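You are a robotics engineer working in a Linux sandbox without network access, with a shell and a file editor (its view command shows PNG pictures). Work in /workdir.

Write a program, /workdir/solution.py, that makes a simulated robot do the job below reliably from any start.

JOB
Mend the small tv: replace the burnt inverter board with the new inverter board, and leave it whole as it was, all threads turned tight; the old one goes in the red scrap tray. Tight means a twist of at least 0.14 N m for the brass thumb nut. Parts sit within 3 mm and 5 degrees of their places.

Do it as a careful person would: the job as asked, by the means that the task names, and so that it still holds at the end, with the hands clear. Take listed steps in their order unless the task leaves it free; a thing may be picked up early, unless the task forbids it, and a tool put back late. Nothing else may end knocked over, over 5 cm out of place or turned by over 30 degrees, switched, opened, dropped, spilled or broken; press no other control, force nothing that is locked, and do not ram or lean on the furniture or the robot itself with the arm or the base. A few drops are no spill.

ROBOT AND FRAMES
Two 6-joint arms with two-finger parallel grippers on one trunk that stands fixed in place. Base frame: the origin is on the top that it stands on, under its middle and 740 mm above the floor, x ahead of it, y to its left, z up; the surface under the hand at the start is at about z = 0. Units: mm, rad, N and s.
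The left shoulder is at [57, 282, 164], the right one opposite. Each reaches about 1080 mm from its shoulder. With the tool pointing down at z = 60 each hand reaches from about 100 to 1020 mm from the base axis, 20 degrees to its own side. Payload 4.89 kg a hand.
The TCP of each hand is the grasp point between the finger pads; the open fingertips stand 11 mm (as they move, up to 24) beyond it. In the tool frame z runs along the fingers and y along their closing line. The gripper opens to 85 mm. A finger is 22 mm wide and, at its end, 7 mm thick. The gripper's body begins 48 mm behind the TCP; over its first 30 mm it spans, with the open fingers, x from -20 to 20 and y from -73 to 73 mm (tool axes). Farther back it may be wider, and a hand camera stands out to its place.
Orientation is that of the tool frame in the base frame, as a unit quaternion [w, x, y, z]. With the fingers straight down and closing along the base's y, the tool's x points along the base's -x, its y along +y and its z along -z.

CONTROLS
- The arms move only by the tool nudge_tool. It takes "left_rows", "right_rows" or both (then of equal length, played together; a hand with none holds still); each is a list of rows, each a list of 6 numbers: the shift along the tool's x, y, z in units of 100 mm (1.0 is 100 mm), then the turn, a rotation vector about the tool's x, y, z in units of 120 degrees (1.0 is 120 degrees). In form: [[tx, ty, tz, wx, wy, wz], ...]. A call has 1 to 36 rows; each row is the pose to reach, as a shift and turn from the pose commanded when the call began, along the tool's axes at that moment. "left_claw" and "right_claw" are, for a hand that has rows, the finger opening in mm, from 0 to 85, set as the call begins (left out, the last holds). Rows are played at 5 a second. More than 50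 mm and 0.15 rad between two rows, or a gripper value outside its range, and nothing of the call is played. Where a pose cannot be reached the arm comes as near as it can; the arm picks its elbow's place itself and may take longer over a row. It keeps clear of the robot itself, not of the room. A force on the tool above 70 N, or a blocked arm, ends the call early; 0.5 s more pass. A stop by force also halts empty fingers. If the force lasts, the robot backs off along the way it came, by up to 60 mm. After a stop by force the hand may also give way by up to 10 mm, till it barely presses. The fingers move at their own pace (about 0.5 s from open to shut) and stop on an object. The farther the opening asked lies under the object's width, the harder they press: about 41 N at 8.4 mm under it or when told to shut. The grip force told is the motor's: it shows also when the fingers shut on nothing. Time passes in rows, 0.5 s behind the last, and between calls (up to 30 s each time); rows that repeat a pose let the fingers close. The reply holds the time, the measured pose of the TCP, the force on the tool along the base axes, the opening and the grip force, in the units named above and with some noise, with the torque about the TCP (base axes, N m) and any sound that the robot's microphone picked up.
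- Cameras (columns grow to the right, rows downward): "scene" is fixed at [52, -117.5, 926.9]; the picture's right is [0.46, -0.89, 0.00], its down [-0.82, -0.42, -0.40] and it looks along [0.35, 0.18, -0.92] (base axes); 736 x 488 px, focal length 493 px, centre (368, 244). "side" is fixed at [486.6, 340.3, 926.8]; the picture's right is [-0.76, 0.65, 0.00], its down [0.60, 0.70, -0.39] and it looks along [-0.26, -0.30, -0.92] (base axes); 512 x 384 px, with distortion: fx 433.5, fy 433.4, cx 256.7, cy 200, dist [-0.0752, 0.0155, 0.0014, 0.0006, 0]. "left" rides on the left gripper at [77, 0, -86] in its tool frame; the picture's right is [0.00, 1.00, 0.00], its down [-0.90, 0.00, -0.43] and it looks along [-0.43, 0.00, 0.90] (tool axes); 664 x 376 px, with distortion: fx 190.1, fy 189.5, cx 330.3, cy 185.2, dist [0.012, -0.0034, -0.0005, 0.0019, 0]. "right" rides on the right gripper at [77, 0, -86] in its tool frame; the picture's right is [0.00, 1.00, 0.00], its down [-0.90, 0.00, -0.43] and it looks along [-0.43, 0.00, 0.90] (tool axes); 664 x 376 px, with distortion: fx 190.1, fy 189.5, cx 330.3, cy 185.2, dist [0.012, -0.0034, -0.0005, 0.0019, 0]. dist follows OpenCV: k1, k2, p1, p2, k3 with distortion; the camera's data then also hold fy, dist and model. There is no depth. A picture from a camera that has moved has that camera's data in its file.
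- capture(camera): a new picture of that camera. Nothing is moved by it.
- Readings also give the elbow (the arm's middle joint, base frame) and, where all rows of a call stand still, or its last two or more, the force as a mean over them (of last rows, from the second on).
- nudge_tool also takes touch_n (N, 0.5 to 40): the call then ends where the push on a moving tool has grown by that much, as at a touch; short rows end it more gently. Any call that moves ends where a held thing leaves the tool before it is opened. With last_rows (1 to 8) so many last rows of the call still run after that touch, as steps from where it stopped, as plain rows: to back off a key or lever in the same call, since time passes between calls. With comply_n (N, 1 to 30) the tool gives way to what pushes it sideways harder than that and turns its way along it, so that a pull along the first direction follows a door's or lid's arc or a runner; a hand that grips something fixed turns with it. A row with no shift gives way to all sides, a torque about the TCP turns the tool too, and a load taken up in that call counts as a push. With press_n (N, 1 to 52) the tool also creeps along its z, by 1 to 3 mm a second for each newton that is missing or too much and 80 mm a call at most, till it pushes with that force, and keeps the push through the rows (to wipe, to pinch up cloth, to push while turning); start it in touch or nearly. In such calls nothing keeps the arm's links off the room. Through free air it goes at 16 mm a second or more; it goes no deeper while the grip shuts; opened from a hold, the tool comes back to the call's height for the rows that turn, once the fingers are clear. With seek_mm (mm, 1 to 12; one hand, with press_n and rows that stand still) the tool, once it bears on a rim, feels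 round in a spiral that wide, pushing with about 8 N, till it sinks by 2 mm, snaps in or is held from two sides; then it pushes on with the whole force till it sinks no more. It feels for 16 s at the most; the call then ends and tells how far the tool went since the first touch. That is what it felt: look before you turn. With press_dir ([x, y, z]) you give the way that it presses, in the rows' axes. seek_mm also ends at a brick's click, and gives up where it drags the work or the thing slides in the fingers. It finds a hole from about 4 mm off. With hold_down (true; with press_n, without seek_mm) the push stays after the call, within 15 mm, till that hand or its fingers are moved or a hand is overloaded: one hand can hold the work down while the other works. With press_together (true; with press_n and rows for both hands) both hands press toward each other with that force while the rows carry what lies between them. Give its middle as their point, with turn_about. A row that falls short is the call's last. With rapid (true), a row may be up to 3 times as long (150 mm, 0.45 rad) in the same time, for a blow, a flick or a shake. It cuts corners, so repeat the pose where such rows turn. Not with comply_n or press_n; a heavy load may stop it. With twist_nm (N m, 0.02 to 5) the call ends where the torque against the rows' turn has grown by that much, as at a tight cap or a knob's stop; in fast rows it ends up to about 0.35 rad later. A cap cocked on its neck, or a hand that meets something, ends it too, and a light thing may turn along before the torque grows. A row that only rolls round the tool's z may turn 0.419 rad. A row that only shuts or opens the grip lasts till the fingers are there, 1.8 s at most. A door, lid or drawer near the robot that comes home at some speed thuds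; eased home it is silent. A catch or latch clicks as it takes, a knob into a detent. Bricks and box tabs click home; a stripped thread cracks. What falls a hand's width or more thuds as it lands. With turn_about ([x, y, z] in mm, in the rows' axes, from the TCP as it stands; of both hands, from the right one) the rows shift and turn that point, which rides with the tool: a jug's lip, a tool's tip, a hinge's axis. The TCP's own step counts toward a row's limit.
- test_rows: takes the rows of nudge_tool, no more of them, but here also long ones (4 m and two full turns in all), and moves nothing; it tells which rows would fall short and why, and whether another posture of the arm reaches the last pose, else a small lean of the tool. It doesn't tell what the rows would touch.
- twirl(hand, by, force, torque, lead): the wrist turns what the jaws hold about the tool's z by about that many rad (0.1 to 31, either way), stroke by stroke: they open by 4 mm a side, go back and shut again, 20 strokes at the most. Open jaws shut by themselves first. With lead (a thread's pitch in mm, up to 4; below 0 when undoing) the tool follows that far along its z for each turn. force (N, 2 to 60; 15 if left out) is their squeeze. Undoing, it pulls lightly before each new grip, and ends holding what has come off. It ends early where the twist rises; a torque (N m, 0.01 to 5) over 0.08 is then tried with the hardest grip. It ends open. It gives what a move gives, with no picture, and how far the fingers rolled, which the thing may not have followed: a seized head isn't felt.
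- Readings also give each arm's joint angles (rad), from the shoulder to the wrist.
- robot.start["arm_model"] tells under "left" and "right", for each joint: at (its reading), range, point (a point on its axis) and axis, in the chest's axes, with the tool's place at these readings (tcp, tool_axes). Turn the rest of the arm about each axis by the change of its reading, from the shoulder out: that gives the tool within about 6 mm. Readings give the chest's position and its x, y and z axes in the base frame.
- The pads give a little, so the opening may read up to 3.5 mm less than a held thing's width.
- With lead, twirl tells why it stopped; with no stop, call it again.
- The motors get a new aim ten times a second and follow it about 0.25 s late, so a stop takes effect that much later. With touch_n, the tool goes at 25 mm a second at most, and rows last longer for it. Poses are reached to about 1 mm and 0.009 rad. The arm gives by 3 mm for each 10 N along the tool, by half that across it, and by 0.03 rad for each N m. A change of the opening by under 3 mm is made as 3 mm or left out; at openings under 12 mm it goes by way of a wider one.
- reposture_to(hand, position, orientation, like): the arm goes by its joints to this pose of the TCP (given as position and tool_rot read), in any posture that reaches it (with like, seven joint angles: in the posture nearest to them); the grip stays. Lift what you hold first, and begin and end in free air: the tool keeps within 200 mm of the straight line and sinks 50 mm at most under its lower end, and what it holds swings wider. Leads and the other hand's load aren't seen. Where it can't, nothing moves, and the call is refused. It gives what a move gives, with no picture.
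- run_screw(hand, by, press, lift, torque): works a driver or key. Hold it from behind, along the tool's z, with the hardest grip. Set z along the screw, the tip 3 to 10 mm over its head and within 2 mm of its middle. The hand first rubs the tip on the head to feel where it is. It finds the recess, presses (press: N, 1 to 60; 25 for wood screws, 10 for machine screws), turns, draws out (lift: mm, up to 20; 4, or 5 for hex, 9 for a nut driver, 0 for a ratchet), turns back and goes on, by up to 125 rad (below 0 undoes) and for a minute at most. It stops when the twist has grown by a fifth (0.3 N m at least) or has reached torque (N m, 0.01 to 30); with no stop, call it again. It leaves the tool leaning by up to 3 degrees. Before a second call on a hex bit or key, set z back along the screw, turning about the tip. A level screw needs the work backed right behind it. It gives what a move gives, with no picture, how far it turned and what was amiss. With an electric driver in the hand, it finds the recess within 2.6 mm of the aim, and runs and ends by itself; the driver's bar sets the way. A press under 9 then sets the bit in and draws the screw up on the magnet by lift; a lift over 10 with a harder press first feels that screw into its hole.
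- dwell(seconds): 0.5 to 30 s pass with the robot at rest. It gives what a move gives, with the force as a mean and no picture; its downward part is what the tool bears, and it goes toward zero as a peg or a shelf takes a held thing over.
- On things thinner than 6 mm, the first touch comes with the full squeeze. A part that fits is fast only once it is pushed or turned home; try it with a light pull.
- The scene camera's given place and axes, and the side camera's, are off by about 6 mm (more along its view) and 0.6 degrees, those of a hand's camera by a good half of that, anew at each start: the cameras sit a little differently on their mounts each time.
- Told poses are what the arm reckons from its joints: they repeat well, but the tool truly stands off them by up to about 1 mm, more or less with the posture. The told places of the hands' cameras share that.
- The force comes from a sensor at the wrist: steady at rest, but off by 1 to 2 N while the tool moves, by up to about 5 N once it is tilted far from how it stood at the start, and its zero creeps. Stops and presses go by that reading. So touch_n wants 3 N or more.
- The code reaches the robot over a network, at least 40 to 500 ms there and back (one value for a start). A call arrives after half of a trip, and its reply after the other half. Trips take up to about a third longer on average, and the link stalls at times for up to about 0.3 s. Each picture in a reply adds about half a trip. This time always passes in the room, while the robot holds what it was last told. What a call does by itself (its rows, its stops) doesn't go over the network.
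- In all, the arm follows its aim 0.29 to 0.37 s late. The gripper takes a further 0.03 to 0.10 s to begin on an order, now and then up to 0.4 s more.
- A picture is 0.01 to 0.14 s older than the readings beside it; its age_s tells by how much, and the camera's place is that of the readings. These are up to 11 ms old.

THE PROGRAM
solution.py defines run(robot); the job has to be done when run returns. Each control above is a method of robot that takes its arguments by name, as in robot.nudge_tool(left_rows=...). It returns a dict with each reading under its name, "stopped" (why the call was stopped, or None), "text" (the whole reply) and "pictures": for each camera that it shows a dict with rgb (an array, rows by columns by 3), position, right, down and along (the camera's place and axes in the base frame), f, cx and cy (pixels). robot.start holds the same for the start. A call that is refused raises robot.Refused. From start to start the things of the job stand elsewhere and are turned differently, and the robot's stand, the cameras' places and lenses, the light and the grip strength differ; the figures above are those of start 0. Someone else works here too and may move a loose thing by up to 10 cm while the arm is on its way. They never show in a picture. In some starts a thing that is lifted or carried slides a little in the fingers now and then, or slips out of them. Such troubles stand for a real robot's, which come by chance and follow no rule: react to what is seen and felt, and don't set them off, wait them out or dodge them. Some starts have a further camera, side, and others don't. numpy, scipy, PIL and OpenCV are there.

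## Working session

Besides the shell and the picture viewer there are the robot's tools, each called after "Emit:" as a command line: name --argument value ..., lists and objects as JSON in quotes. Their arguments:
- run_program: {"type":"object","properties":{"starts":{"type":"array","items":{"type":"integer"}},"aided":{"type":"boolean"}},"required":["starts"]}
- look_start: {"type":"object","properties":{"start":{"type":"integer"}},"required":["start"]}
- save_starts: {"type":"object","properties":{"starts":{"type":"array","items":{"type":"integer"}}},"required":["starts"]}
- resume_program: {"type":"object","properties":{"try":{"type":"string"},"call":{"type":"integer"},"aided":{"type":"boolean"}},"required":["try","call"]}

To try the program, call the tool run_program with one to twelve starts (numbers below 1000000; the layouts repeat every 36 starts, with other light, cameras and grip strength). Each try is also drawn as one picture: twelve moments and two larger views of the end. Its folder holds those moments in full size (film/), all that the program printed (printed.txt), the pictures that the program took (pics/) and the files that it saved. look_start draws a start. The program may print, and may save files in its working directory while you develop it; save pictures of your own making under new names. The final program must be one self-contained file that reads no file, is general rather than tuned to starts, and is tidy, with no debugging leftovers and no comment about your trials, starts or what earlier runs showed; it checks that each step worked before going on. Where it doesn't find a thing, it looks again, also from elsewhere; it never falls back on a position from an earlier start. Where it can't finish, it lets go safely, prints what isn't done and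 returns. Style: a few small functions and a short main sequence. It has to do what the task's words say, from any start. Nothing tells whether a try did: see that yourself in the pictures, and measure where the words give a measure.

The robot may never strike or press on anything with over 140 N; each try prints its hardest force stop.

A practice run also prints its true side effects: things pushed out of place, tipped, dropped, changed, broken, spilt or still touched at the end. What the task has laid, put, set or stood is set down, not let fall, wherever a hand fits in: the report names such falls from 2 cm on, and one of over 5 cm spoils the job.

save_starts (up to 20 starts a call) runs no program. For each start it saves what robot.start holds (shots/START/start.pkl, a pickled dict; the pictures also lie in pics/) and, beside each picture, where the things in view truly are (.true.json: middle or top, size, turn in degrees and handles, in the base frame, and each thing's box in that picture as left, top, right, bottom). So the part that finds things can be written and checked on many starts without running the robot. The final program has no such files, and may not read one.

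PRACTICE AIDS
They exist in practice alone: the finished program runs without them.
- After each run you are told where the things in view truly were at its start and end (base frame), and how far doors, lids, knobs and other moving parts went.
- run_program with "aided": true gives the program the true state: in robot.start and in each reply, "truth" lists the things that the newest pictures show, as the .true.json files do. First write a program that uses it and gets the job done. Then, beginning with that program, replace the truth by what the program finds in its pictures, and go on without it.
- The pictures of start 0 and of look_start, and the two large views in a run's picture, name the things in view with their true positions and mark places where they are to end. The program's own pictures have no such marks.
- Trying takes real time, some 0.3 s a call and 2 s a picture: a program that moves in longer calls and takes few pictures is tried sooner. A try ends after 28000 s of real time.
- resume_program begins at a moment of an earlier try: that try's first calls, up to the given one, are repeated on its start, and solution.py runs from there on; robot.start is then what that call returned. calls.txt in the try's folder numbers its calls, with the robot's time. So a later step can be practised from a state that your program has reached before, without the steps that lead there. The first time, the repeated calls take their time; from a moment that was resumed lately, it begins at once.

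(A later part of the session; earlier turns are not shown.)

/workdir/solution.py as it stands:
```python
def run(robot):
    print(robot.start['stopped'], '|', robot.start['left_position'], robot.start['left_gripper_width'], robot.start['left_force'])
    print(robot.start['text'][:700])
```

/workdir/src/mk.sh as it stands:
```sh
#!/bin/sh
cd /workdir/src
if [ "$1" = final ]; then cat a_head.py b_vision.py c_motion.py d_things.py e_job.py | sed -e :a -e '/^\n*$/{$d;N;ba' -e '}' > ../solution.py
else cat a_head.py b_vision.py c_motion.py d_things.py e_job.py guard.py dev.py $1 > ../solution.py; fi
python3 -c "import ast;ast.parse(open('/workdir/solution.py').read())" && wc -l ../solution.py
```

Emit:
resume_program --try "037_start303" --call 144

```text
start 303: the program ran to its end; ended at 604 s after 0 calls; force stops 0; side effects: none; picture: runs/040_start303/film.png
truly, at the start (base frame, mm): small television middle [274.0, -157.0, 32.0], turned -137.0 degrees; new inverter board middle [152.0, 229.0, 7.0], turned -17.0 degrees; insulating frame middle [240.0, -120.0, 46.0], turned -137.0 degrees; steel cover middle [240.0, -120.0, 59.0], turned -137.0 degrees; brass thumb nut middle [278.0, -85.0, 61.0], turned -137.0 degrees; brass thumb nut middle [202.0, -155.0, 61.0], turned -137.0 degrees; red scrap tray top [363.0, 243.0, 4.0], turned -72.0 degrees; leaflet middle [613.0, 57.0, 133.0], turned -91.0 degrees; red scrap tray middle [363.0, 243.0, 13.0], turned -72.0 degrees
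truly, at the end (base frame, mm): small television middle [273.0, -156.0, 32.0], turned -137.0 degrees; new inverter board middle [211.0, 240.0, 7.0], turned -12.0 degrees; insulating frame middle [141.0, 63.0, 8.0], turned 33.0 degrees; steel cover middle [161.0, -25.0, 6.0], turned 30.0 degrees; brass thumb nut middle [313.0, -65.0, 37.0], turned -137.0 degrees; brass thumb nut middle [181.0, -187.0, 37.0], turned -137.0 degrees; burnt inverter board middle [364.0, 244.0, 11.0], turned 108.0 degrees; red scrap tray top [363.0, 243.0, 4.0], turned -72.0 degrees; red scrap tray middle [363.0, 243.0, 13.0], turned -72.0 degrees
None | [159.4, 228.0, 28.8] 15.9 [0.9, 1.5, 0.3]
clock: 604.1
left_position: [159.4, 228.0, 28.8]
left_tool_rot: [-0.173, 0.14, 0.975, 0.024]
left_force: [0.9, 1.5, 0.3]
left_mean force: [0.82, 1.71, 0.38]
left_moment: [-0.19, 0.1, 0.08]
left_gripper_width: 15.9
left_finger_force: 0.1
left_joint angles: [0.377, -0.29, 0.0, 2.66, 2.021, 1.538, 0.084]
left_elbow: [-56.0, 458.1, 571.2]
right_position: [254.6, -158.4, 679.9]
right_tool_rot: [0.0, -0.258, 0.966, 0.002]
right_force: [-0.3, -0.4, 0.4]
right_mean force: [-0.28, -0.51, 0.3]
right_moment: [0.05, -0.06, 0.01]
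right_gripper_width: 85.3
right_finger_force: 0.0
right_joint angles: [0.506, -0.023, 0.0, 0.576, 0.553, 1.567, -0.017]
right_elbow: [48.0, -418.1, 588.8]
left joints allow a tu
```

Emit:
resume_program --try "037_start310" --call 160

```text
start 310: the program ran to its end; ended at 702 s after 0 calls; force stops 0; side effects: iv frame is still touched; picture: runs/041_start310/film.png
truly, at the start (base frame, mm): small television middle [252.0, -180.0, 32.0], turned -106.0 degrees; new inverter board middle [116.0, 146.0, 7.0], turned 95.0 degrees; insulating frame middle [204.0, -167.0, 46.0], turned -106.0 degrees; steel cover middle [204.0, -167.0, 59.0], turned -106.0 degrees; brass thumb nut middle [218.0, -117.0, 61.0], turned -106.0 degrees; brass thumb nut middle [189.0, -217.0, 61.0], turned -106.0 degrees; red scrap tray top [366.0, 147.0, 4.0], turned -72.0 degrees; leaflet middle [568.0, -15.0, 133.0], turned -90.0 degrees; red scrap tray middle [366.0, 147.0, 13.0], turned -72.0 degrees
truly, at the end (base frame, mm): small television middle [251.0, -180.0, 32.0], turned -106.0 degrees; new inverter board middle [202.0, -166.0, 44.0], turned -106.0 degrees; insulating frame middle [387.0, 319.0, 7.0], turned 3.0 degrees; steel cover middle [227.0, 81.0, 6.0], turned -44.0 degrees; brass thumb nut middle [237.0, -83.0, 37.0], turned -106.0 degrees; brass thumb nut middle [187.0, -256.0, 37.0], turned -106.0 degrees; burnt inverter board middle [366.0, 147.0, 11.0], turned -72.0 degrees; red scrap tray top [366.0, 147.0, 4.0], turned -72.0 degrees; red scrap tray middle [366.0, 147.0, 13.0], turned -72.0 degrees; leaflet middle [568.0, -15.0, 133.0], turned -90.0 degrees
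stopped in row 21 (left hand): the force on the tool changed by as much as was asked; the commanded pose now lies on the row's line, as far along as the tool got | [326.3, 306.8, 34.1] 59.2 [0.3, 0.5, 1.6]
clock: 701.6
left_position: [326.3, 306.8, 34.1]
left_tool_rot: [-0.001, -0.024, 1.0, 0.002]
left_force: [0.3, 0.5, 1.6]
left_moment: [0.01, -0.01, 0.01]
left_gripper_width: 59.2
left_finger_force: 0.5
left_joint angles: [-0.075, -0.218, 0.0, 2.67, 2.45, 1.574, -0.026]
left_elbow: [-31.1, 406.1, 578.8]
right_position: [254.8, -158.0, 680.3]
right_tool_rot: [-0.003, -0.259, 0.966, 0.0]
right_force: [-0.2, 0.3, -0.4]
right_moment: [-0.02, -0.03, -0.02]
right_gripper_width: 85.2
right_finger_force: 0.2
right_joint angles: [0.508, -0.016, 0.0, 0.567, 0.546, 1.569, -0.016]
right_elbow: [51.1, -417.0, 589.0]
left joints allow a turn about the tool's z of: [2.967, -2.967]
chest position: [-0.1, 0.0
```

Emit:
resume_program --try "037_start304" --call 293

```text
start 304: the program ran to its end; ended at 1178 s after 0 calls; force stops 0; side effects: none; picture: runs/042_start304/film.png
truly, at the start (base frame, mm): small television middle [279.0, -162.0, 32.0], turned -92.0 degrees; new inverter board middle [157.0, 120.0, 7.0], turned 138.0 degrees; insulating frame middle [229.0, -160.0, 46.0], turned -92.0 degrees; steel cover middle [229.0, -160.0, 59.0], turned -92.0 degrees; brass thumb nut middle [231.0, -108.0, 61.0], turned -92.0 degrees; brass thumb nut middle [227.0, -212.0, 61.0], turned -92.0 degrees; burnt inverter board middle [229.0, -160.0, 44.0], turned -92.0 degrees; red scrap tray top [408.0, 188.0, 4.0], turned -114.0 degrees; leaflet middle [551.0, -177.0, 133.0], turned -85.0 degrees; red scrap tray middle [408.0, 188.0, 13.0],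 turned -114.0 degrees
truly, at the end (base frame, mm): small television middle [279.0, -161.0, 32.0], turned -92.0 degrees; new inverter board middle [229.0, -160.0, 44.0], turned -93.0 degrees; insulating frame middle [229.0, -160.0, 46.0], turned -93.0 degrees; steel cover middle [149.0, -167.0, 6.0], turned -92.0 degrees; brass thumb nut middle [245.0, -69.0, 37.0], turned -93.0 degrees; brass thumb nut middle [237.0, -248.0, 37.0], turned 87.0 degrees; burnt inverter board middle [409.0, 188.0, 11.0], turned 66.0 degrees; red scrap tray top [408.0, 188.0, 4.0], turned -114.0 degrees; leaflet middle [551.0, -177.0, 133.0], turned -85.0 degrees; red scrap tray middle [408.0, 188.0, 13.0], turned -114.0 degrees
the jaws are shut, and hold nothing | [132.4, -127.3, 35.5] 0.0 [0.3, 1.7, 0.9]
clock: 1178.1
left_position: [132.4, -127.3, 35.5]
left_tool_rot: [0.005, 0.995, 0.098, 0.009]
left_force: [0.3, 1.7, 0.9]
left_mean force: [0.63, 1.73, 0.78]
left_moment: [-0.24, 0.07, -0.01]
left_gripper_width: 0.0
left_finger_force: 32.0
left_joint angles: [1.201, 0.387, 0.0, 1.986, 2.386, 1.585, -1.745]
left_elbow: [111.2, 268.0, 558.2]
right_position: [254.9, -158.3, 680.0]
right_tool_rot: [0.0, -0.259, 0.966, 0.0]
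right_force: [0.3, -0.4, 0.3]
right_mean force: [0.29, -0.49, 0.26]
right_moment: [0.08, 0.04, -0.01]
right_gripper_width: 85.2
right_finger_force: 0.0
right_joint angles: [0.508, -0.023, 0.0, 0.579, 0.557, 1.571, -0.017]
right_elbow: [48.0, -419.0, 588.9]
chest position: [0.
```

```bash
cd /workdir/src && ./mk.sh final && cmp ../solution.py final_037.py && cmp ../solution.py ../runs/037_start300/solution.py && echo same
```

```text
1167 ../solution.py
same
```

Emit:
run_program --starts '[312,313,314,315,316,317,318,319,320,321,322,323]'

```text
start 312: the program ran to its end; ended at 1144 s after 249 calls; force stops 0; side effects: none; picture: runs/043_start312/film.png
truly, at the start (base frame, mm): small television middle [240.0, -89.0, 32.0], turned -87.0 degrees; new inverter board middle [44.0, 85.0, 7.0], turned 179.0 degrees; insulating frame middle [190.0, -92.0, 46.0], turned -87.0 degrees; steel cover middle [190.0, -92.0, 59.0], turned -87.0 degrees; brass thumb nut middle [187.0, -40.0, 61.0], turned -87.0 degrees; brass thumb nut middle [193.0, -144.0, 61.0], turned -87.0 degrees; red scrap tray top [332.0, 243.0, 4.0], turned -96.0 degrees; leaflet middle [586.0, 9.0, 133.0], turned -99.0 degrees; red scrap tray middle [332.0, 243.0, 13.0], turned -96.0 degrees
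truly, at the end (base frame, mm): small television middle [237.0, -87.0, 32.0], turned -87.0 degrees; new inverter board middle [187.0, -90.0, 44.0], turned -87.0 degrees; insulating frame middle [188.0, -89.0, 46.0], turned -87.0 degrees; steel cover middle [188.0, -89.0, 59.0], turned -87.0 degrees; brass thumb nut middle [185.0, -37.0, 61.0], turned 55.0 degrees; brass thumb nut middle [190.0, -141.0, 61.0], turned 53.0 degrees; burnt inverter board middle [333.0, 243.0, 11.0], turned 84.0 degrees; red scrap tray top [332.0, 243.0, 4.0], turned -96.0 degrees; leaflet middle [586.0, 9.0, 133.0], turned -99.0 degrees
The TV is mended.

start 313: the program ran to its end; ended at 1214 s after 295 calls; force stops 0; side effects: none; picture: runs/043_start313/film.png
truly, at the start (base frame, mm): small television middle [245.0, -128.0, 32.0], turned -90.0 degrees; new inverter board middle [170.0, 206.0, 7.0], turned -167.0 degrees; insulating frame middle [195.0, -128.0, 46.0], turned -90.0 degrees; steel cover middle [195.0, -128.0, 59.0], turned -90.0 degrees; brass thumb nut middle [195.0, -76.0, 61.0], turned -90.0 degrees; brass thumb nut middle [195.0, -180.0, 61.0], turned -90.0 degrees; burnt inverter board middle [195.0, -128.0, 44.0], turned -90.0 degrees; red scrap tray top [392.0, 251.0, 4.0], turned -92.0 degrees; leaflet middle [578.0, -54.0, 133.0], turned -90.0 degrees; red scrap tray middle [392.0, 251.0, 13.0], turned -92.0 degrees
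truly, at the end (base frame, mm): small television middle [242.0, -127.0, 32.0], turned -91.0 degrees; new inverter board middle [193.0, -127.0, 44.0], turned -91.0 degrees; insulating frame middle [192.0, -127.0, 46.0], turned -91.0 degrees; steel cover middle [192.0, -126.0, 59.0], turned -90.0 degrees; brass thumb nut middle [193.0, -74.0, 61.0], turned 6.0 degrees; brass thumb nut middle [192.0, -178.0, 61.0], turned 48.0 degrees; burnt inverter board middle [392.0, 251.0, 11.0], turned 88.0 degrees; red scrap tray top [392.0, 251.0, 4.0], turned -92.0 degrees; leaflet middle [578.0, -54.0, 133.0], turned -90.0 degrees
The TV is mended.

start 314: the program ran to its end; ended at 1191 s after 273 calls; force stops 0; side effects: none; picture: runs/043_start314/film.png
truly, at the start (base frame, mm): small television middle [286.0, -115.0, 32.0], turned -138.0 degrees; new inverter board middle [94.0, 189.0, 7.0], turned 106.0 degrees; insulating frame middle [253.0, -78.0, 46.0], turned -138.0 degrees; steel cover middle [253.0, -78.0, 59.0], turned -138.0 degrees; brass thumb nut middle [292.0, -43.0, 61.0], turned -138.0 degrees; brass thumb nut middle [214.0, -113.0, 61.0], turned -138.0 degrees; red scrap tray top [364.0, 286.0, 4.0], turned -124.0 degrees; leaflet middle [605.0, -28.0, 133.0], turned -93.0 degrees; red scrap tray middle [364.0, 286.0, 13.0], turned -124.0 degrees
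truly, at the end (base frame, mm): small television middle [284.0, -114.0, 32.0], turned -138.0 degrees; new inverter board middle [250.0, -77.0, 44.0], turned -138.0 degrees; insulating frame middle [251.0, -77.0, 46.0], turned -138.0 degrees; steel cover middle [252.0, -77.0, 59.0], turned -138.0 degrees; brass thumb nut middle [290.0, -42.0, 61.0], turned -172.0 degrees; brass thumb nut middle [212.0, -111.0, 61.0], turned -178.0 degrees; burnt inverter board middle [364.0, 285.0, 11.0], turned -124.0 degrees; red scrap tray top [364.0, 286.0, 4.0], turned -124.0 degrees; leaflet middle [605.0, -28.0, 133.0], turned -93.0 degrees
The TV is mended.

start 315: the program ran to its end; ended at 1089 s after 674 calls; force stops 0; side effects: none; picture: runs/043_start315/film.png
truly, at the start (base frame, mm): small television middle [291.0, -170.0, 32.0], turned -60.0 degrees; new inverter board middle [235.0, 118.0, 7.0], turned 156.0 degrees; insulating frame middle [248.0, -195.0, 46.0], turned -60.0 degrees; steel cover middle [248.0, -195.0, 59.0], turned -60.0 degrees; brass thumb nut middle [222.0, -150.0, 61.0], turned -60.0 degrees; brass thumb nut middle [274.0, -240.0, 61.0], turned -60.0 degrees; burnt inverter board middle [248.0, -195.0, 44.0], turned -60.0 degrees; red scrap tray top [290.0, 354.0, 4.0], turned -116.0 degrees; leaflet middle [611.0, -74.0, 133.0], turned -93.0 degrees
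truly, at the end (base frame, mm): small television middle [291.0, -170.0, 32.0], turned -60.0 degrees; new inverter board middle [247.0, -195.0, 44.0], turned -60.0 degrees; insulating frame middle [248.0, -194.0, 46.0], turned -60.0 degrees; steel cover middle [188.0, -228.0, 19.0], turned -60.0 degrees; brass thumb nut middle [210.0, -111.0, 37.0], turned -118.0 degrees; brass thumb nut middle [300.0, -267.0, 37.0], turned -60.0 degrees; burnt inverter board middle [311.0, 345.0, 11.0], turned 64.0 degrees; red scrap tray top [290.0, 354.0, 4.0], turned -116.0 degrees
Stopped: the left hand did not get where it was sent: out of reach. Not done: mounting the steel cover; fastening a thumb nut; fastening a thumb nut.

start 316: the program ran to its end; ended at 1207 s after 300 calls; force stops 0; side effects: none; picture: runs/043_start316/film.png
truly, at the start (base frame, mm): small television middle [290.0, -168.0, 32.0], turned -130.0 degrees; new inverter board middle [161.0, 253.0, 7.0], turned 131.0 degrees; insulating frame middle [251.0, -136.0, 46.0], turned -130.0 degrees; steel cover middle [251.0, -136.0, 59.0], turned -130.0 degrees; brass thumb nut middle [284.0, -96.0, 61.0], turned -130.0 degrees; brass thumb nut middle [218.0, -176.0, 61.0], turned -130.0 degrees; burnt inverter board middle [251.0, -136.0, 44.0], turned -130.0 degrees; red scrap tray top [514.0, 210.0, 4.0], turned -106.0 degrees; leaflet middle [619.0, -136.0, 133.0], turned -89.0 degrees; red scrap tray middle [514.0, 210.0, 13.0], turned -106.0 degrees
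truly, at the end (base frame, mm): small television middle [287.0, -166.0, 32.0], turned -130.0 degrees; new inverter board middle [249.0, -134.0, 44.0], turned -130.0 degrees; insulating frame middle [250.0, -134.0, 46.0], turned -130.0 degrees; steel cover middle [249.0, -133.0, 59.0], turned -130.0 degrees; brass thumb nut middle [282.0, -94.0, 61.0], turned -167.0 degrees; brass thumb nut middle [216.0, -174.0, 61.0], turned 165.0 degrees; burnt inverter board middle [514.0, 211.0, 11.0], turned 74.0 degrees; red scrap tray top [514.0, 210.0, 4.0], turned -106.0 degrees; leaflet middle [619.0, -136.0, 133.0], turned -89.0 degrees
The TV is mended.

start 317: the program ran to its end; ended at 1177 s after 252 calls; force stops 0; side effects: none; picture: runs/043_start317/film.png
truly, at the start (base frame, mm): small television middle [269.0, -226.0, 32.0], turned -84.0 degrees; new inverter board middle [164.0, 79.0, 7.0], turned 50.0 degrees; insulating frame middle [219.0, -232.0, 46.0], turned -84.0 degrees; steel cover middle [219.0, -232.0, 59.0], turned -84.0 degrees; brass thumb nut middle [214.0, -180.0, 61.0], turned -84.0 degrees; brass thumb nut middle [225.0, -283.0, 61.0], turned -84.0 degrees; burnt inverter board middle [219.0, -232.0, 44.0], turned -84.0 degrees; red scrap tray top [421.0, 243.0, 4.0], turned -79.0 degrees; leaflet middle [538.0, -108.0, 133.0], turned -93.0 degrees; red scrap tray middle [421.0, 243.0, 13.0], turned -79.0 degrees
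truly, at the end (base frame, mm): small television middle [268.0, -225.0, 32.0], turned -84.0 degrees; new inverter board middle [218.0, -231.0, 44.0], turned -84.0 degrees; insulating frame middle [219.0, -230.0, 46.0], turned -84.0 degrees; steel cover middle [219.0, -230.0, 59.0], turned -84.0 degrees; brass thumb nut middle [213.0, -178.0, 61.0], turned 61.0 degrees; brass thumb nut middle [224.0, -282.0, 61.0], turned 180.0 degrees; burnt inverter board middle [422.0, 242.0, 11.0], turned -78.0 degrees; red scrap tray top [421.0, 243.0, 4.0], turned -79.0 degrees; leaflet middle [538.0, -108.0, 133.0], turned -93.0 degrees
The TV is mended.

start 318: the program ran to its end; ended at 1210 s after 309 calls; force stops 0; side effects: none; picture: runs/043_start318/film.png
truly, at the start (base frame, mm): small television middle [286.0, -110.0, 32.0], turned -76.0 degrees; new inverter board middle [319.0, 151.0, 7.0], turned -168.0 degrees; insulating frame middle [237.0, -121.0, 46.0], turned -76.0 degrees; steel cover middle [237.0, -121.0, 59.0], turned -76.0 degrees; brass thumb nut middle [225.0, -71.0, 61.0], turned -76.0 degrees; brass thumb nut middle [249.0, -172.0, 61.0], turned -76.0 degrees; red scrap tray top [267.0, 343.0, 4.0], turned 162.0 degrees; leaflet middle [582.0, 34.0, 133.0], turned -80.0 degrees; red scrap tray middle [267.0, 343.0, 13.0], turned 162.0 degrees
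truly, at the end (base frame, mm): small television middle [284.0, -108.0, 32.0], turned -77.0 degrees; new inverter board middle [235.0, -120.0, 44.0], turned -77.0 degrees; insulating frame middle [235.0, -120.0, 46.0], turned -77.0 degrees; steel cover middle [236.0, -120.0, 59.0], turned -77.0 degrees; brass thumb nut middle [223.0, -69.0, 61.0], turned 64.0 degrees; brass thumb nut middle [247.0, -170.0, 61.0], turned -119.0 degrees; burnt inverter board middle [267.0, 343.0, 11.0], turned -17.0 degrees; red scrap tray top [267.0, 343.0, 4.0], turned 162.0 degrees; leaflet middle [582.0, 34.0, 133.0], turned -80.0 degrees
The TV is mended.

start 319: the program ran to its end; ended at 1586 s after 522 calls; force stops 0; side effects: none; picture: runs/043_start319/film.png
truly, at the start (base frame, mm): small television middle [283.0, -132.0, 32.0], turned -63.0 degrees; new inverter board middle [123.0, 149.0, 7.0], turned 78.0 degrees; insulating frame middle [238.0, -155.0, 46.0], turned -63.0 degrees; steel cover middle [238.0, -155.0, 59.0], turned -63.0 degrees; brass thumb nut middle [214.0, -109.0, 61.0], turned -63.0 degrees; brass thumb nut middle [262.0, -201.0, 61.0], turned -63.0 degrees; burnt inverter board middle [238.0, -155.0, 44.0], turned -63.0 degrees; red scrap tray top [386.0, 226.0, 4.0], turned -83.0 degrees; leaflet middle [599.0, -56.0, 133.0], turned -83.0 degrees; red scrap tray middle [386.0, 226.0, 13.0], turned -83.0 degrees
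truly, at the end (base frame, mm): small television middle [280.0, -131.0, 32.0], turned -63.0 degrees; new inverter board middle [235.0, -153.0, 44.0], turned -63.0 degrees; insulating frame middle [235.0, -154.0, 46.0], turned -63.0 degrees; steel cover middle [235.0, -153.0, 59.0], turned -63.0 degrees; brass thumb nut middle [212.0, -107.0, 61.0], turned -101.0 degrees; brass thumb nut middle [259.0, -200.0, 61.0], turned -103.0 degrees; burnt inverter board middle [387.0, 226.0, 11.0], turned 97.0 degrees; red scrap tray top [386.0, 226.0, 4.0], turned -83.0 degrees; leaflet middle [599.0, -56.0, 133.0], turned -83.0 degrees
The TV is mended.

start 320: the program ran to its end; ended at 1177 s after 277 calls; force stops 0; side effects: none; picture: runs/043_start320/film.png
truly, at the start (base frame, mm): small television middle [215.0, -121.0, 32.0], turned -72.0 degrees; new inverter board middle [70.0, 245.0, 7.0], turned -126.0 degrees; insulating frame middle [167.0, -137.0, 46.0], turned -72.0 degrees; steel cover middle [167.0, -137.0, 59.0], turned -72.0 degrees; brass thumb nut middle [151.0, -87.0, 61.0], turned -72.0 degrees; brass thumb nut middle [183.0, -186.0, 61.0], turned -72.0 degrees; burnt inverter board middle [167.0, -137.0, 44.0], turned -72.0 degrees; red scrap tray top [285.0, 268.0, 4.0], turned -83.0 degrees; leaflet middle [506.0, -97.0, 133.0], turned -90.0 degrees; red scrap tray middle [285.0, 268.0, 13.0], turned -83.0 degrees
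truly, at the end (base frame, mm): small television middle [213.0, -120.0, 32.0], turned -73.0 degrees; new inverter board middle [165.0, -135.0, 44.0], turned -73.0 degrees; insulating frame middle [165.0, -135.0, 46.0], turned -73.0 degrees; steel cover middle [166.0, -135.0, 59.0], turned -73.0 degrees; brass thumb nut middle [150.0, -86.0, 61.0], turned -110.0 degrees; brass thumb nut middle [181.0, -185.0, 61.0], turned -113.0 degrees; burnt inverter board middle [285.0, 268.0, 11.0], turned -83.0 degrees; red scrap tray top [285.0, 268.0, 4.0], turned -83.0 degrees; leaflet middle [506.0, -97.0, 133.0], turned -90.0 degrees
The TV is mended.

start 321: the program ran to its end; ended at 1256 s after 272 calls; force stops 0; side effects: none; picture: runs/043_start321/film.png
truly, at the start (base frame, mm): small television middle [297.0, -171.0, 32.0], turned -50.0 degrees; new inverter board middle [141.0, 191.0, 7.0], turned 14.0 degrees; insulating frame middle [259.0, -204.0, 46.0], turned -50.0 degrees; steel cover middle [259.0, -204.0, 59.0], turned -50.0 degrees; brass thumb nut middle [225.0, -164.0, 61.0], turned -50.0 degrees; brass thumb nut middle [292.0, -243.0, 61.0], turned -50.0 degrees; burnt inverter board middle [259.0, -204.0, 44.0], turned -50.0 degrees; red scrap tray top [371.0, 161.0, 4.0], turned 120.0 degrees; leaflet middle [606.0, -95.0, 133.0], turned -90.0 degrees; red scrap tray middle [371.0, 161.0, 13.0], turned 120.0 degrees
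truly, at the end (base frame, mm): small television middle [296.0, -171.0, 32.0], turned -50.0 degrees; new inverter board middle [258.0, -203.0, 44.0], turned -51.0 degrees; insulating frame middle [258.0, -203.0, 46.0], turned -51.0 degrees; steel cover middle [258.0, -203.0, 59.0], turned -51.0 degrees; brass thumb nut middle [224.0, -163.0, 61.0], turned -90.0 degrees; brass thumb nut middle [291.0, -243.0, 61.0], turned -96.0 degrees; burnt inverter board middle [371.0, 162.0, 11.0], turned 120.0 degrees; red scrap tray top [371.0, 161.0, 4.0], turned 120.0 degrees; leaflet middle [606.0, -95.0, 133.0], turned -90.0 degrees
The TV is mended.

start 322: the program ran to its end; ended at 1148 s after 268 calls; force stops 0; side effects: none; picture: runs/043_start322/film.png
truly, at the start (base frame, mm): small television middle [275.0, -233.0, 32.0], turned -105.0 degrees; new inverter board middle [132.0, 121.0, 7.0], turned 61.0 degrees; insulating frame middle [226.0, -220.0, 46.0], turned -105.0 degrees; steel cover middle [226.0, -220.0, 59.0], turned -105.0 degrees; brass thumb nut middle [240.0, -170.0, 61.0], turned -105.0 degrees; brass thumb nut middle [213.0, -270.0, 61.0], turned -105.0 degrees; red scrap tray top [471.0, 166.0, 4.0], turned 0.0 degrees; leaflet middle [622.0, -184.0, 133.0], turned -88.0 degrees; red scrap tray middle [471.0, 166.0, 13.0], turned 0.0 degrees
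truly, at the end (base frame, mm): small television middle [273.0, -231.0, 32.0], turned -105.0 degrees; new inverter board middle [225.0, -218.0, 44.0], turned -105.0 degrees; insulating frame middle [225.0, -218.0, 46.0], turned -105.0 degrees; steel cover middle [225.0, -218.0, 59.0], turned -106.0 degrees; brass thumb nut middle [239.0, -168.0, 61.0], turned -143.0 degrees; brass thumb nut middle [211.0, -268.0, 61.0], turned -145.0 degrees; burnt inverter board middle [471.0, 166.0, 11.0], turned 0.0 degrees; red scrap tray top [471.0, 166.0, 4.0], turned 0.0 degrees; leaflet middle [622.0, -184.0, 133.0], turned -88.0 degrees
The TV is mended.

start 323: the program ran to its end; ended at 1205 s after 255 calls; force stops 0; side effects: none; picture: runs/043_start323/film.png
truly, at the start (base frame, mm): small television middle [271.0, -176.0, 32.0], turned -95.0 degrees; new inverter board middle [184.0, 102.0, 7.0], turned -168.0 degrees; insulating frame middle [222.0, -171.0, 46.0], turned -95.0 degrees; steel cover middle [222.0, -171.0, 59.0], turned -95.0 degrees; brass thumb nut middle [227.0, -119.0, 61.0], turned -95.0 degrees; brass thumb nut middle [217.0, -223.0, 61.0], turned -95.0 degrees; burnt inverter board middle [222.0, -171.0, 44.0], turned -95.0 degrees; red scrap tray top [390.0, 229.0, 4.0], turned -118.0 degrees; leaflet middle [598.0, -143.0, 133.0], turned -82.0 degrees; red scrap tray middle [390.0, 229.0, 13.0], turned -118.0 degrees
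truly, at the end (base frame, mm): small television middle [269.0, -173.0, 32.0], turned -96.0 degrees; new inverter board middle [220.0, -169.0, 44.0], turned -96.0 degrees; insulating frame middle [220.0, -170.0, 46.0], turned -96.0 degrees; steel cover middle [219.0, -169.0, 59.0], turned -96.0 degrees; brass thumb nut middle [225.0, -117.0, 61.0], turned -133.0 degrees; brass thumb nut middle [215.0, -220.0, 61.0], turned 41.0 degrees; burnt inverter board middle [391.0, 229.0, 11.0], turned 62.0 degrees; red scrap tray top [390.0, 229.0, 4.0], turned -118.0 degrees; leaflet middle [598.0, -143.0, 133.0], turned -82.0 degrees
The TV is mended.
```

View /workdir/runs/043_start315/film.png

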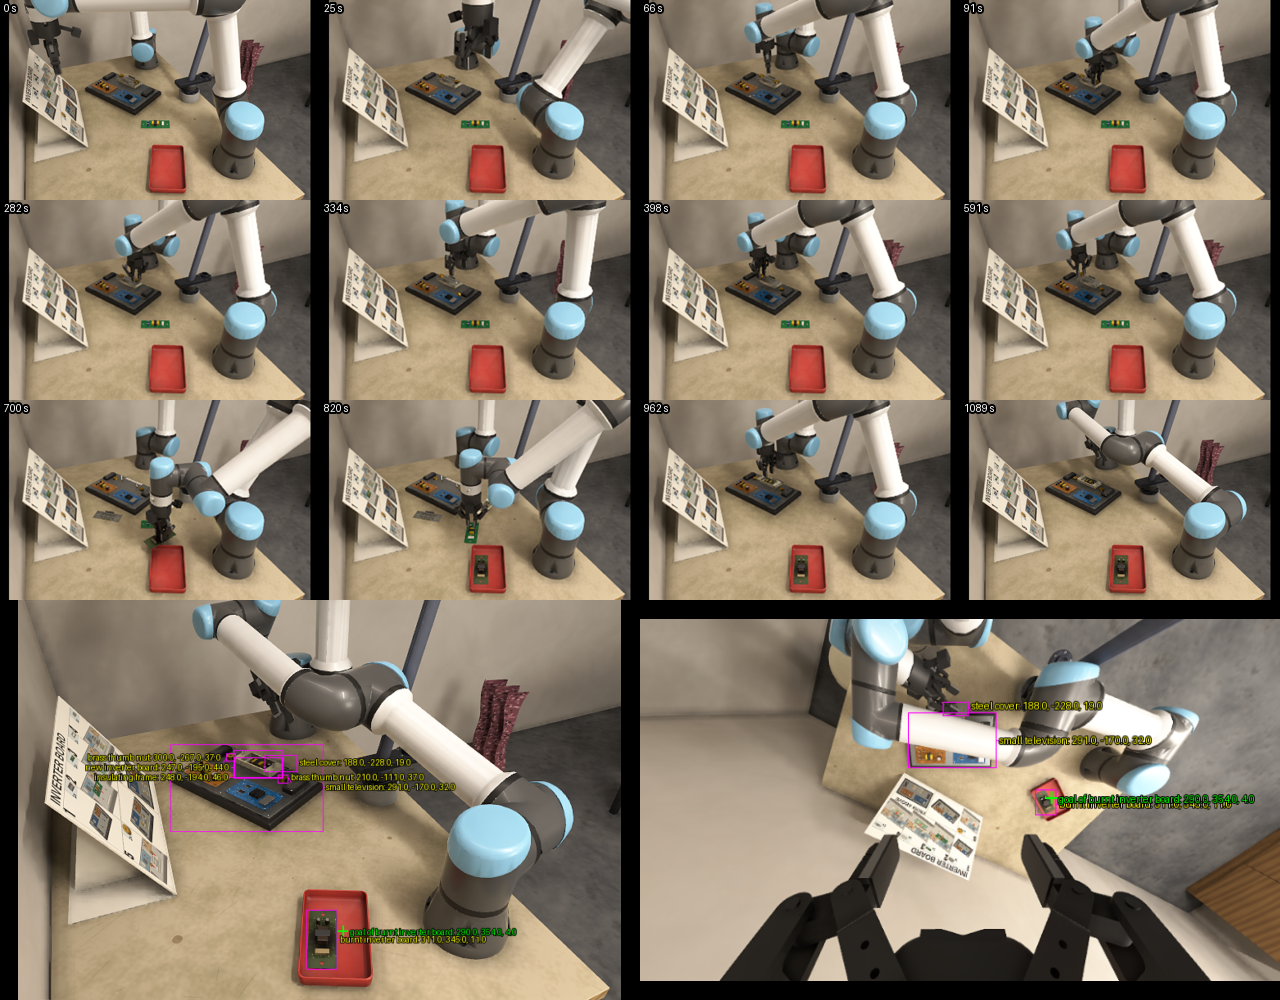

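```bash
cd /workdir/runs; for d in 043_start3*; do echo -n "$d caps=$(grep -c capture $d/calls.txt) twirl=$(grep -c twirl $d/calls.txt) test=$(grep -c test_rows $d/calls.txt) : "; awk '{printf "%s", substr($4,1,2)=="tw"?"W":substr($4,1,1)}' $d/calls.txt | sed 's/t//g' | cut -c27-; echo; done | grep .; grep -v test_rows 043_start315/calls.txt | awk '$2>770{printf "%s:%s:%s ", $1,$2,substr($4,1,1)}'; echo; ls 043_start315/pics/*.png | xargs -n1 basename | tr '\n' ' '
```

```text
043_start312 caps=42 twirl=12 test=50 : cnnnWnWnWnnncnnnncncnnnWnWnWnnncnnnncncnnnnncnnnncncnnnnnncnnnncncnnnnnncnnnncncnnnnncnnnncncnnnnnncnnnncncnnnnncnnnncncnnnnncnnnncncnnnWnWnWnnnnncnnnnncnnnncncnnnWnWnWnnnnn
043_start313 caps=51 twirl=12 test=68 : cnnnWnWnWnnncnnnncncnnnWnWnWnnncnnnncncnnnnncnnnncncnnnnncnnnncncnnnnnnncncncncncncnnnnncnnnncncnnnnncnnnncncnnnnncnnnncncnnnnncnnnncncnnnnncnnnncncnnnnncnnnncncnnnWnWnWnnnnncnnnnncnnnncncnnnWnWnWnnnnn
043_start314 caps=46 twirl=12 test=60 : cnnnWnWnWnnncnnnncncnnnWnWnWnnncnnnncncnnnnncnnnncncnnnnncnnnncncnnnnnncnnnncncnnnnncnnnncncnnnnncnnnncncnnnnncnnnncncnnnnncnnnncncnnnnncnnnncncnnnWnWnWnnnnncnnnnncnncnnnncncnnnWnWnWnnnnn
043_start315 caps=79 twirl=6 test=385 : cnnnWnWnWnnnnncncncncncncnnnnncncncncncncnnnnncnnnncncncnnnWnWnWnnncnnnncncnnnnncnnnncncnnnnncnnnncncnnnnnncnnnncncnnnnncncncncncncnnnnncnnnncncnnnnnncncncncncncnnnnnncnnnncncnnnnncnnnncncnnnnnnncncncncncnnnncnnncnnncnnncnnncnnncnnncnnncnnncnnncnnncnnncnnncnnncnn
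043_start316 caps=52 twirl=12 test=72 : cnnnWnWnWnnncnnnncncnnnWnWnWnnncnnnncncnnnnncnnnncncnnnnncnnnncncnnnnnncnnnncncnnnnnncncncncncncnnnnncnnnncncnnnnncnnnncncnnnnncnncnncncnnnnncnnnncncnnnnncnnnncncnnnWnWnWnnnnncnnnnncnnnncncnnnWnWnWnnnnn
043_start317 caps=43 twirl=12 test=50 : cnnnWnWnWnnncnnnncncnnnWnWnWnnncnnnncncnnnnncnnnncncnnnnnncnnnncncnnnnnncnnnncncnnnnncnnnncncnnnnnncnnnncncnnnnncnnnncncnnnnncnnnncncnnnWnWnWnnnnncnnnnncnncnnnncncnnnWnWnWnnnnn
043_start318 caps=43 twirl=12 test=109 : cnnnWnWnWnnncnnnncncnnnWnWnWnnncnnnncncnnnnncnnnncncnnnnncnnnncncnnnnnncnnnncncnnnnncnnnncncnnnnncnnnncncnnnnncnnnncncnnnnncnncnnnncncnnnWnWnWnnnnncnnnnncnnnncncnnnWnWnWnnnnn
043_start319 caps=108 twirl=12 test=141 : cncncncncncncncnnnWnWnWnnncncnnnncncncncncncncnnnWnWnWnnncnnnncncncncncncnnnnncnnnncncnnnnnncnnnncncnnnnnncnnnncncnnnnncnncnnnncncnnnnnncnnnncncnnnnncncnnnncncncncncncnnnnncnnnncncncncncncnnnWnWnWnnnnncncncncncnnnnncnnnncncncncncnncnnnnnnnnncncncncncnnnnnnnnncncncncncnnnnnnnnncncncncncnnnnnnnnncncncncncnnnnnnnnncncncncncnnnnnnnnncncncncncncnnnWnWnWnnnnn
043_start320 caps=47 twirl=12 test=60 : cnnnWnWnWnnncnnnncncncnnnWnWnWnnncnnnncncnnnnncnnnncncnnnnncnnnncncnnnnnncnnnncncnnnnnncnnnncncnnnnnncnnnncncnnnnncnnnncncnnnnncnnnncncnnnnncnnnncncnnnWnWnWnnnnncnnnnncnncnnnncncnnnWnWnWnnnnn
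043_start321 caps=46 twirl=12 test=60 : cnnnWnWnWnnncnnnncncncnnnWnWnWnnncnnnncncnnnnncnnnncncnnnnncnnnncncnnnnnncnnnncncnnnnncnnnncncnnnnncnnnncncnnnnncnnnncncnnnnncnnnncncnnnnncnnnncncnnnWnWnWnnnnncnnnnncnnnncncnnnWnWnWnnnnn
043_start322 caps=48 twirl=12 test=56 : cnnnWnWnWnnncnnnncncnnnWnWnWnnncnnnncncnnnnncnnnncncnnnnncnnnncncnnnnnncnnnncncnnnnncnnnncncnnnncncncncncncnnnnncnnnncncnnnnncnnnncncnnnnncnnnncncnnnWnWnWnnnnncnnnnncnnnncncnnnWnWnWnnnnn
043_start323 caps=44 twirl=12 test=50 : cnnnWnWnWnnncnnnncncnnnWnWnWnnncnnnncncnnnnncnnnncncnnnnnncnnnncncnnnnnncnnnncncnnnnncnnnncncnnnnnncnnnncncnnnnncnnnncncnnnnncnncnnnncncnnnWnWnWnnnnncnnnnncnncnnnncncnnnWnWnWnnnnn
217:775.6:n 218:775.7:c 219:777.3:n 220:782.2:n 221:783.8:n 222:788.8:n 225:793.5:n 226:793.6:c 227:794.9:n 228:800.3:n 229:801.5:n 230:803.4:n 231:803.5:c 234:809.5:n 235:809.6:c 236:811.2:n 237:816.1:n 238:817.3:n 239:819.6:n 240:820.7:n 241:822.3:n 242:822.4:c 244:826.3:n 245:826.4:c 247:835.9:n 248:835.9:c 250:840.0:n 251:840.1:c 253:847.3:n 254:847.4:c 257:862.4:n 258:862.5:c 259:864.0:n 260:868.9:n 261:870.1:n 262:875.0:n 265:883.1:n 266:884.6:n 267:884.7:c 268:886.5:n 269:890.0:n 270:891.2:n 271:892.7:n 272:892.8:c 275:904.8:n 276:904.8:c 277:906.3:n 278:911.5:n 279:912.6:n 280:917.7:n 283:922.0:n 284:922.1:c 285:923.8:n 286:927.3:n 287:928.4:n 288:929.9:n 289:930.0:c 292:943.6:n 293:943.7:c 294:945.2:n 295:950.3:n 296:951.5:n 297:956.6:n 300:962.2:n 301:963.4:n 302:964.3:n 303:964.4:c 305:968.3:n 306:968.4:c 308:977.9:n 309:978.0:c 311:982.0:n 312:982.1:c 314:989.2:n 315:989.2:c 335:1006.9:n 336:1008.0:n 337:1009.1:n 338:1010.1:n 339:1010.2:c 359:1013.9:n 360:1015.0:n 361:1016.0:n 362:1016.1:c 382:1019.9:n 383:1021.0:n 384:1022.0:n 385:1022.0:c 410:1025.5:n 411:1026.6:n 412:1027.5:n 413:1027.6:c 438:1031.9:n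 439:1033.0:n 440:1033.9:n 441:1034.0:c 461:1037.8:n 462:1038.9:n 463:1039.9:n 464:1039.9:c 484:1043.7:n 485:1044.8:n 486:1045.8:n 487:1045.8:c 507:1049.0:n 508:1050.2:n 509:1051.1:n 510:1051.2:c 530:1054.9:n 531:1056.0:n 532:1057.0:n 533:1057.0:c 553:1060.0:n 554:1061.2:n 555:1062.1:n 556:1062.2:c 576:1065.8:n 577:1067.0:n 578:1067.9:n 579:1068.0:c 599:1071.6:n 600:1072.7:n 601:1073.6:n 602:1073.7:c 622:1076.7:n 623:1077.9:n 624:1078.8:n 625:1078.9:c 645:1082.5:n 646:1083.7:n 647:1084.6:n 648:1084.7:c 673:1088.0:n 674:1089.2:n 
000_left.png 000_right.png 000_scene.png 000_side.png 008_left.png 012_left.png 015_left.png 020_left.png 025_left.png 028_left.png 032_left.png 035_left.png 039_left.png 042_left.png 047_left.png 067_left.png 070_left.png 074_left.png 077_left.png 080_left.png 085_left.png 091_left.png 095_left.png 098_left.png 101_left.png 104_left.png 109_left.png 117_left.png 123_left.png 126_left.png 130_left.png 148_left.png 153_left.png 157_left.png 166_left.png 171_left.png 175_left.png 184_left.png 189_left.png 197_left.png 211_left.png 216_left.png 220_left.png 226_left.png 230_left.png 233_left.png 236_left.png 239_left.png 243_left.png 252_left.png 257_left.png 261_left.png 269_left.png 272_left.png 275_left.png 278_left.png 281_left.png 285_left.png 295_left.png 300_left.png 304_left.png 313_left.png 318_left.png 322_left.png 333_left.png 336_left.png 339_left.png 342_left.png 345_left.png 369_left.png 393_left.png 416_left.png 444_left.png 472_left.png 495_left.png 518_left.png 541_left.png 564_left.png 587_left.png 611_left.png 634_left.png 657_left.png 680_left.png 
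```

```bash
cd /workdir/runs; cat > /workdir/src/sheet.py <<'E'
import sys,glob,cv2,numpy as np
d,lo,hi,out=sys.argv[1],int(sys.argv[2]),int(sys.argv[3]),sys.argv[4]
step=int(sys.argv[5]) if len(sys.argv)>5 else 1
pics=[p for p in sorted(glob.glob(f'/workdir/runs/{d}/pics/*_left.png')) if lo<=int(p[-12:-9])<=hi][::step]
ims=[cv2.resize(cv2.imread(p),(498,282),interpolation=cv2.INTER_AREA) for p in pics]
for im,p in zip(ims,pics): cv2.putText(im,p[-12:-9],(5,20),0,0.6,(0,255,255),2)
while len(ims)%4: ims.append(ims[0]*0)
cv2.imwrite('/workdir/pics/'+out,np.vstack([np.hstack(ims[i:i+4]) for i in range(0,len(ims),4)]))
E
python3 /workdir/src/sheet.py 043_start315 322 393 za.png; ls 043_start319/pics/*_left.png | xargs -n1 basename | cut -c1-3 | tr '\n' ' '
```

```text
000 008 012 015 020 025 028 032 035 039 042 046 050 053 057 060 064 067 072 090 093 099 102 105 109 112 115 120 137 142 145 148 151 155 159 167 172 177 186 191 196 206 211 216 224 227 232 237 246 251 256 264 267 272 276 279 282 286 289 297 302 305 308 311 314 317 335 338 342 345 348 356 361 364 367 370 373 376 395 398 401 404 407 420 423 426 429 432 446 449 452 455 458 476 479 482 485 489 507 510 513 516 519 532 535 538 541 545 547 
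```

View /workdir/pics/za.png

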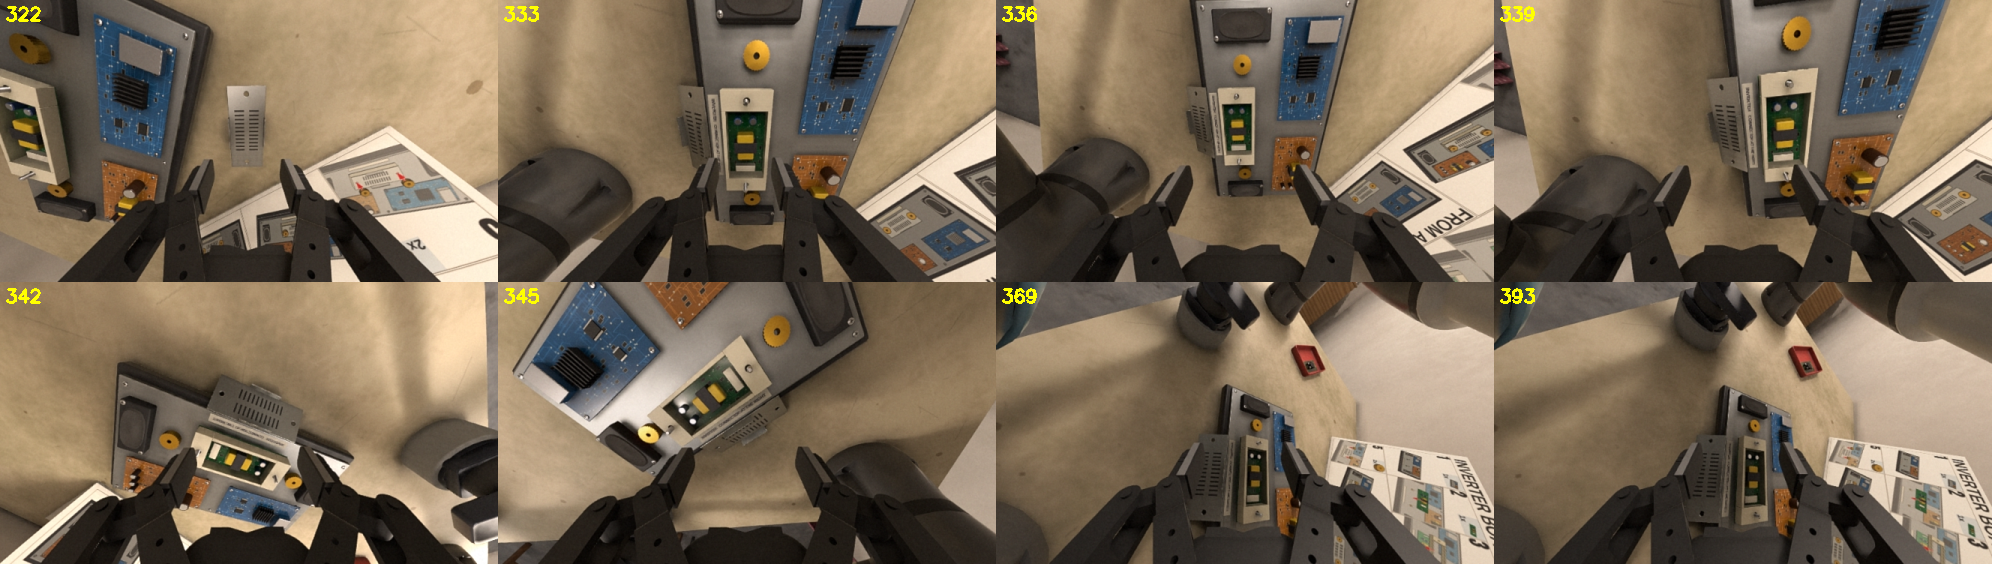

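```bash
cd /workdir/runs; python3 /workdir/src/sheet.py 043_start319 42 160 za.png; python3 /workdir/src/sheet.py 043_start319 335 547 zb.png 2; grep -v test_rows 043_start319/calls.txt | awk '$1>300{printf "%s:%s:%s ", $1,$2,substr($4,1,1)}'
```

```text
301:1132.6:n 302:1132.7:c 304:1136.5:n 305:1136.6:c 307:1139.8:n 308:1139.9:c 310:1144.0:n 311:1144.1:c 313:1151.2:n 314:1151.3:c 315:1156.6:n 316:1159.9:n 317:1161.0:n 318:1164.4:n 321:1166.0:n 322:1166.1:c 323:1167.6:n 324:1169.8:n 325:1170.9:n 326:1172.2:n 327:1172.3:c 329:1176.6:n 330:1176.7:c 332:1178.3:n 333:1178.4:c 335:1182.5:n 336:1182.6:c 338:1189.7:n 339:1189.8:c 340:1192.2:n 341:1193.1:n 342:1193.2:c 351:1201.5:n 352:1202.4:n 353:1204.6:n 354:1205.7:n 355:1207.1:n 356:1208.0:n 357:1209.1:n 358:1210.3:n 359:1211.4:n 360:1211.5:c 362:1215.5:n 363:1215.5:c 365:1217.4:n 366:1217.5:c 368:1221.6:n 369:1221.7:c 371:1228.9:n 372:1229.0:c 376:1235.2:n 377:1236.2:n 378:1238.3:n 379:1239.5:n 380:1240.8:n 381:1241.7:n 382:1242.9:n 383:1244.0:n 384:1245.1:n 385:1245.3:c 387:1249.2:n 388:1249.3:c 390:1251.2:n 391:1251.3:c 393:1255.4:n 394:1255.5:c 396:1262.6:n 397:1262.8:c 401:1269.1:n 402:1270.0:n 403:1272.2:n 404:1273.4:n 405:1274.7:n 406:1275.6:n 407:1276.8:n 408:1277.9:n 409:1279.0:n 410:1279.2:c 412:1283.1:n 413:1283.2:c 415:1284.8:n 416:1284.9:c 418:1289.0:n 419:1289.0:c 421:1296.2:n 422:1296.3:c 431:1305.4:n 432:1306.3:n 433:1308.5:n 434:1309.6:n 435:1310.9:n 436:1311.8:n 437:1313.0:n 438:1314.1:n 439:1315.2:n 440:1315.3:c 442:1319.3:n 443:1319.4:c 445:1321.0:n 446:1321.1:c 448:1325.4:n 449:1325.5:c 451:1332.6:n 452:1332.7:c 461:1342.0:n 462:1342.9:n 463:1345.0:n 464:1346.2:n 465:1347.5:n 466:1348.4:n 467:1349.5:n 468:1350.7:n 469:1351.8:n 470:1351.9:c 472:1355.9:n 473:1356.0:c 475:1357.9:n 476:1358.1:c 478:1362.2:n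 479:1362.3:c 481:1369.5:n 482:1369.6:c 486:1377.1:n 487:1378.0:n 488:1380.2:n 489:1381.3:n 490:1382.6:n 491:1383.5:n 492:1384.7:n 493:1386.0:n 494:1387.2:n 495:1387.3:c 497:1391.3:n 498:1391.4:c 500:1393.3:n 501:1393.4:c 503:1397.6:n 504:1397.7:c 506:1404.8:n 507:1404.9:c 508:1410.2:n 509:1410.3:c 510:1411.9:n 511:1414.0:n 512:1415.0:n 513:1478.5:t 514:1479.4:n 515:1540.8:t 516:1541.7:n 517:1578.3:t 518:1579.4:n 519:1580.6:n 520:1582.5:n 521:1583.7:n 522:1586.4:n 
```

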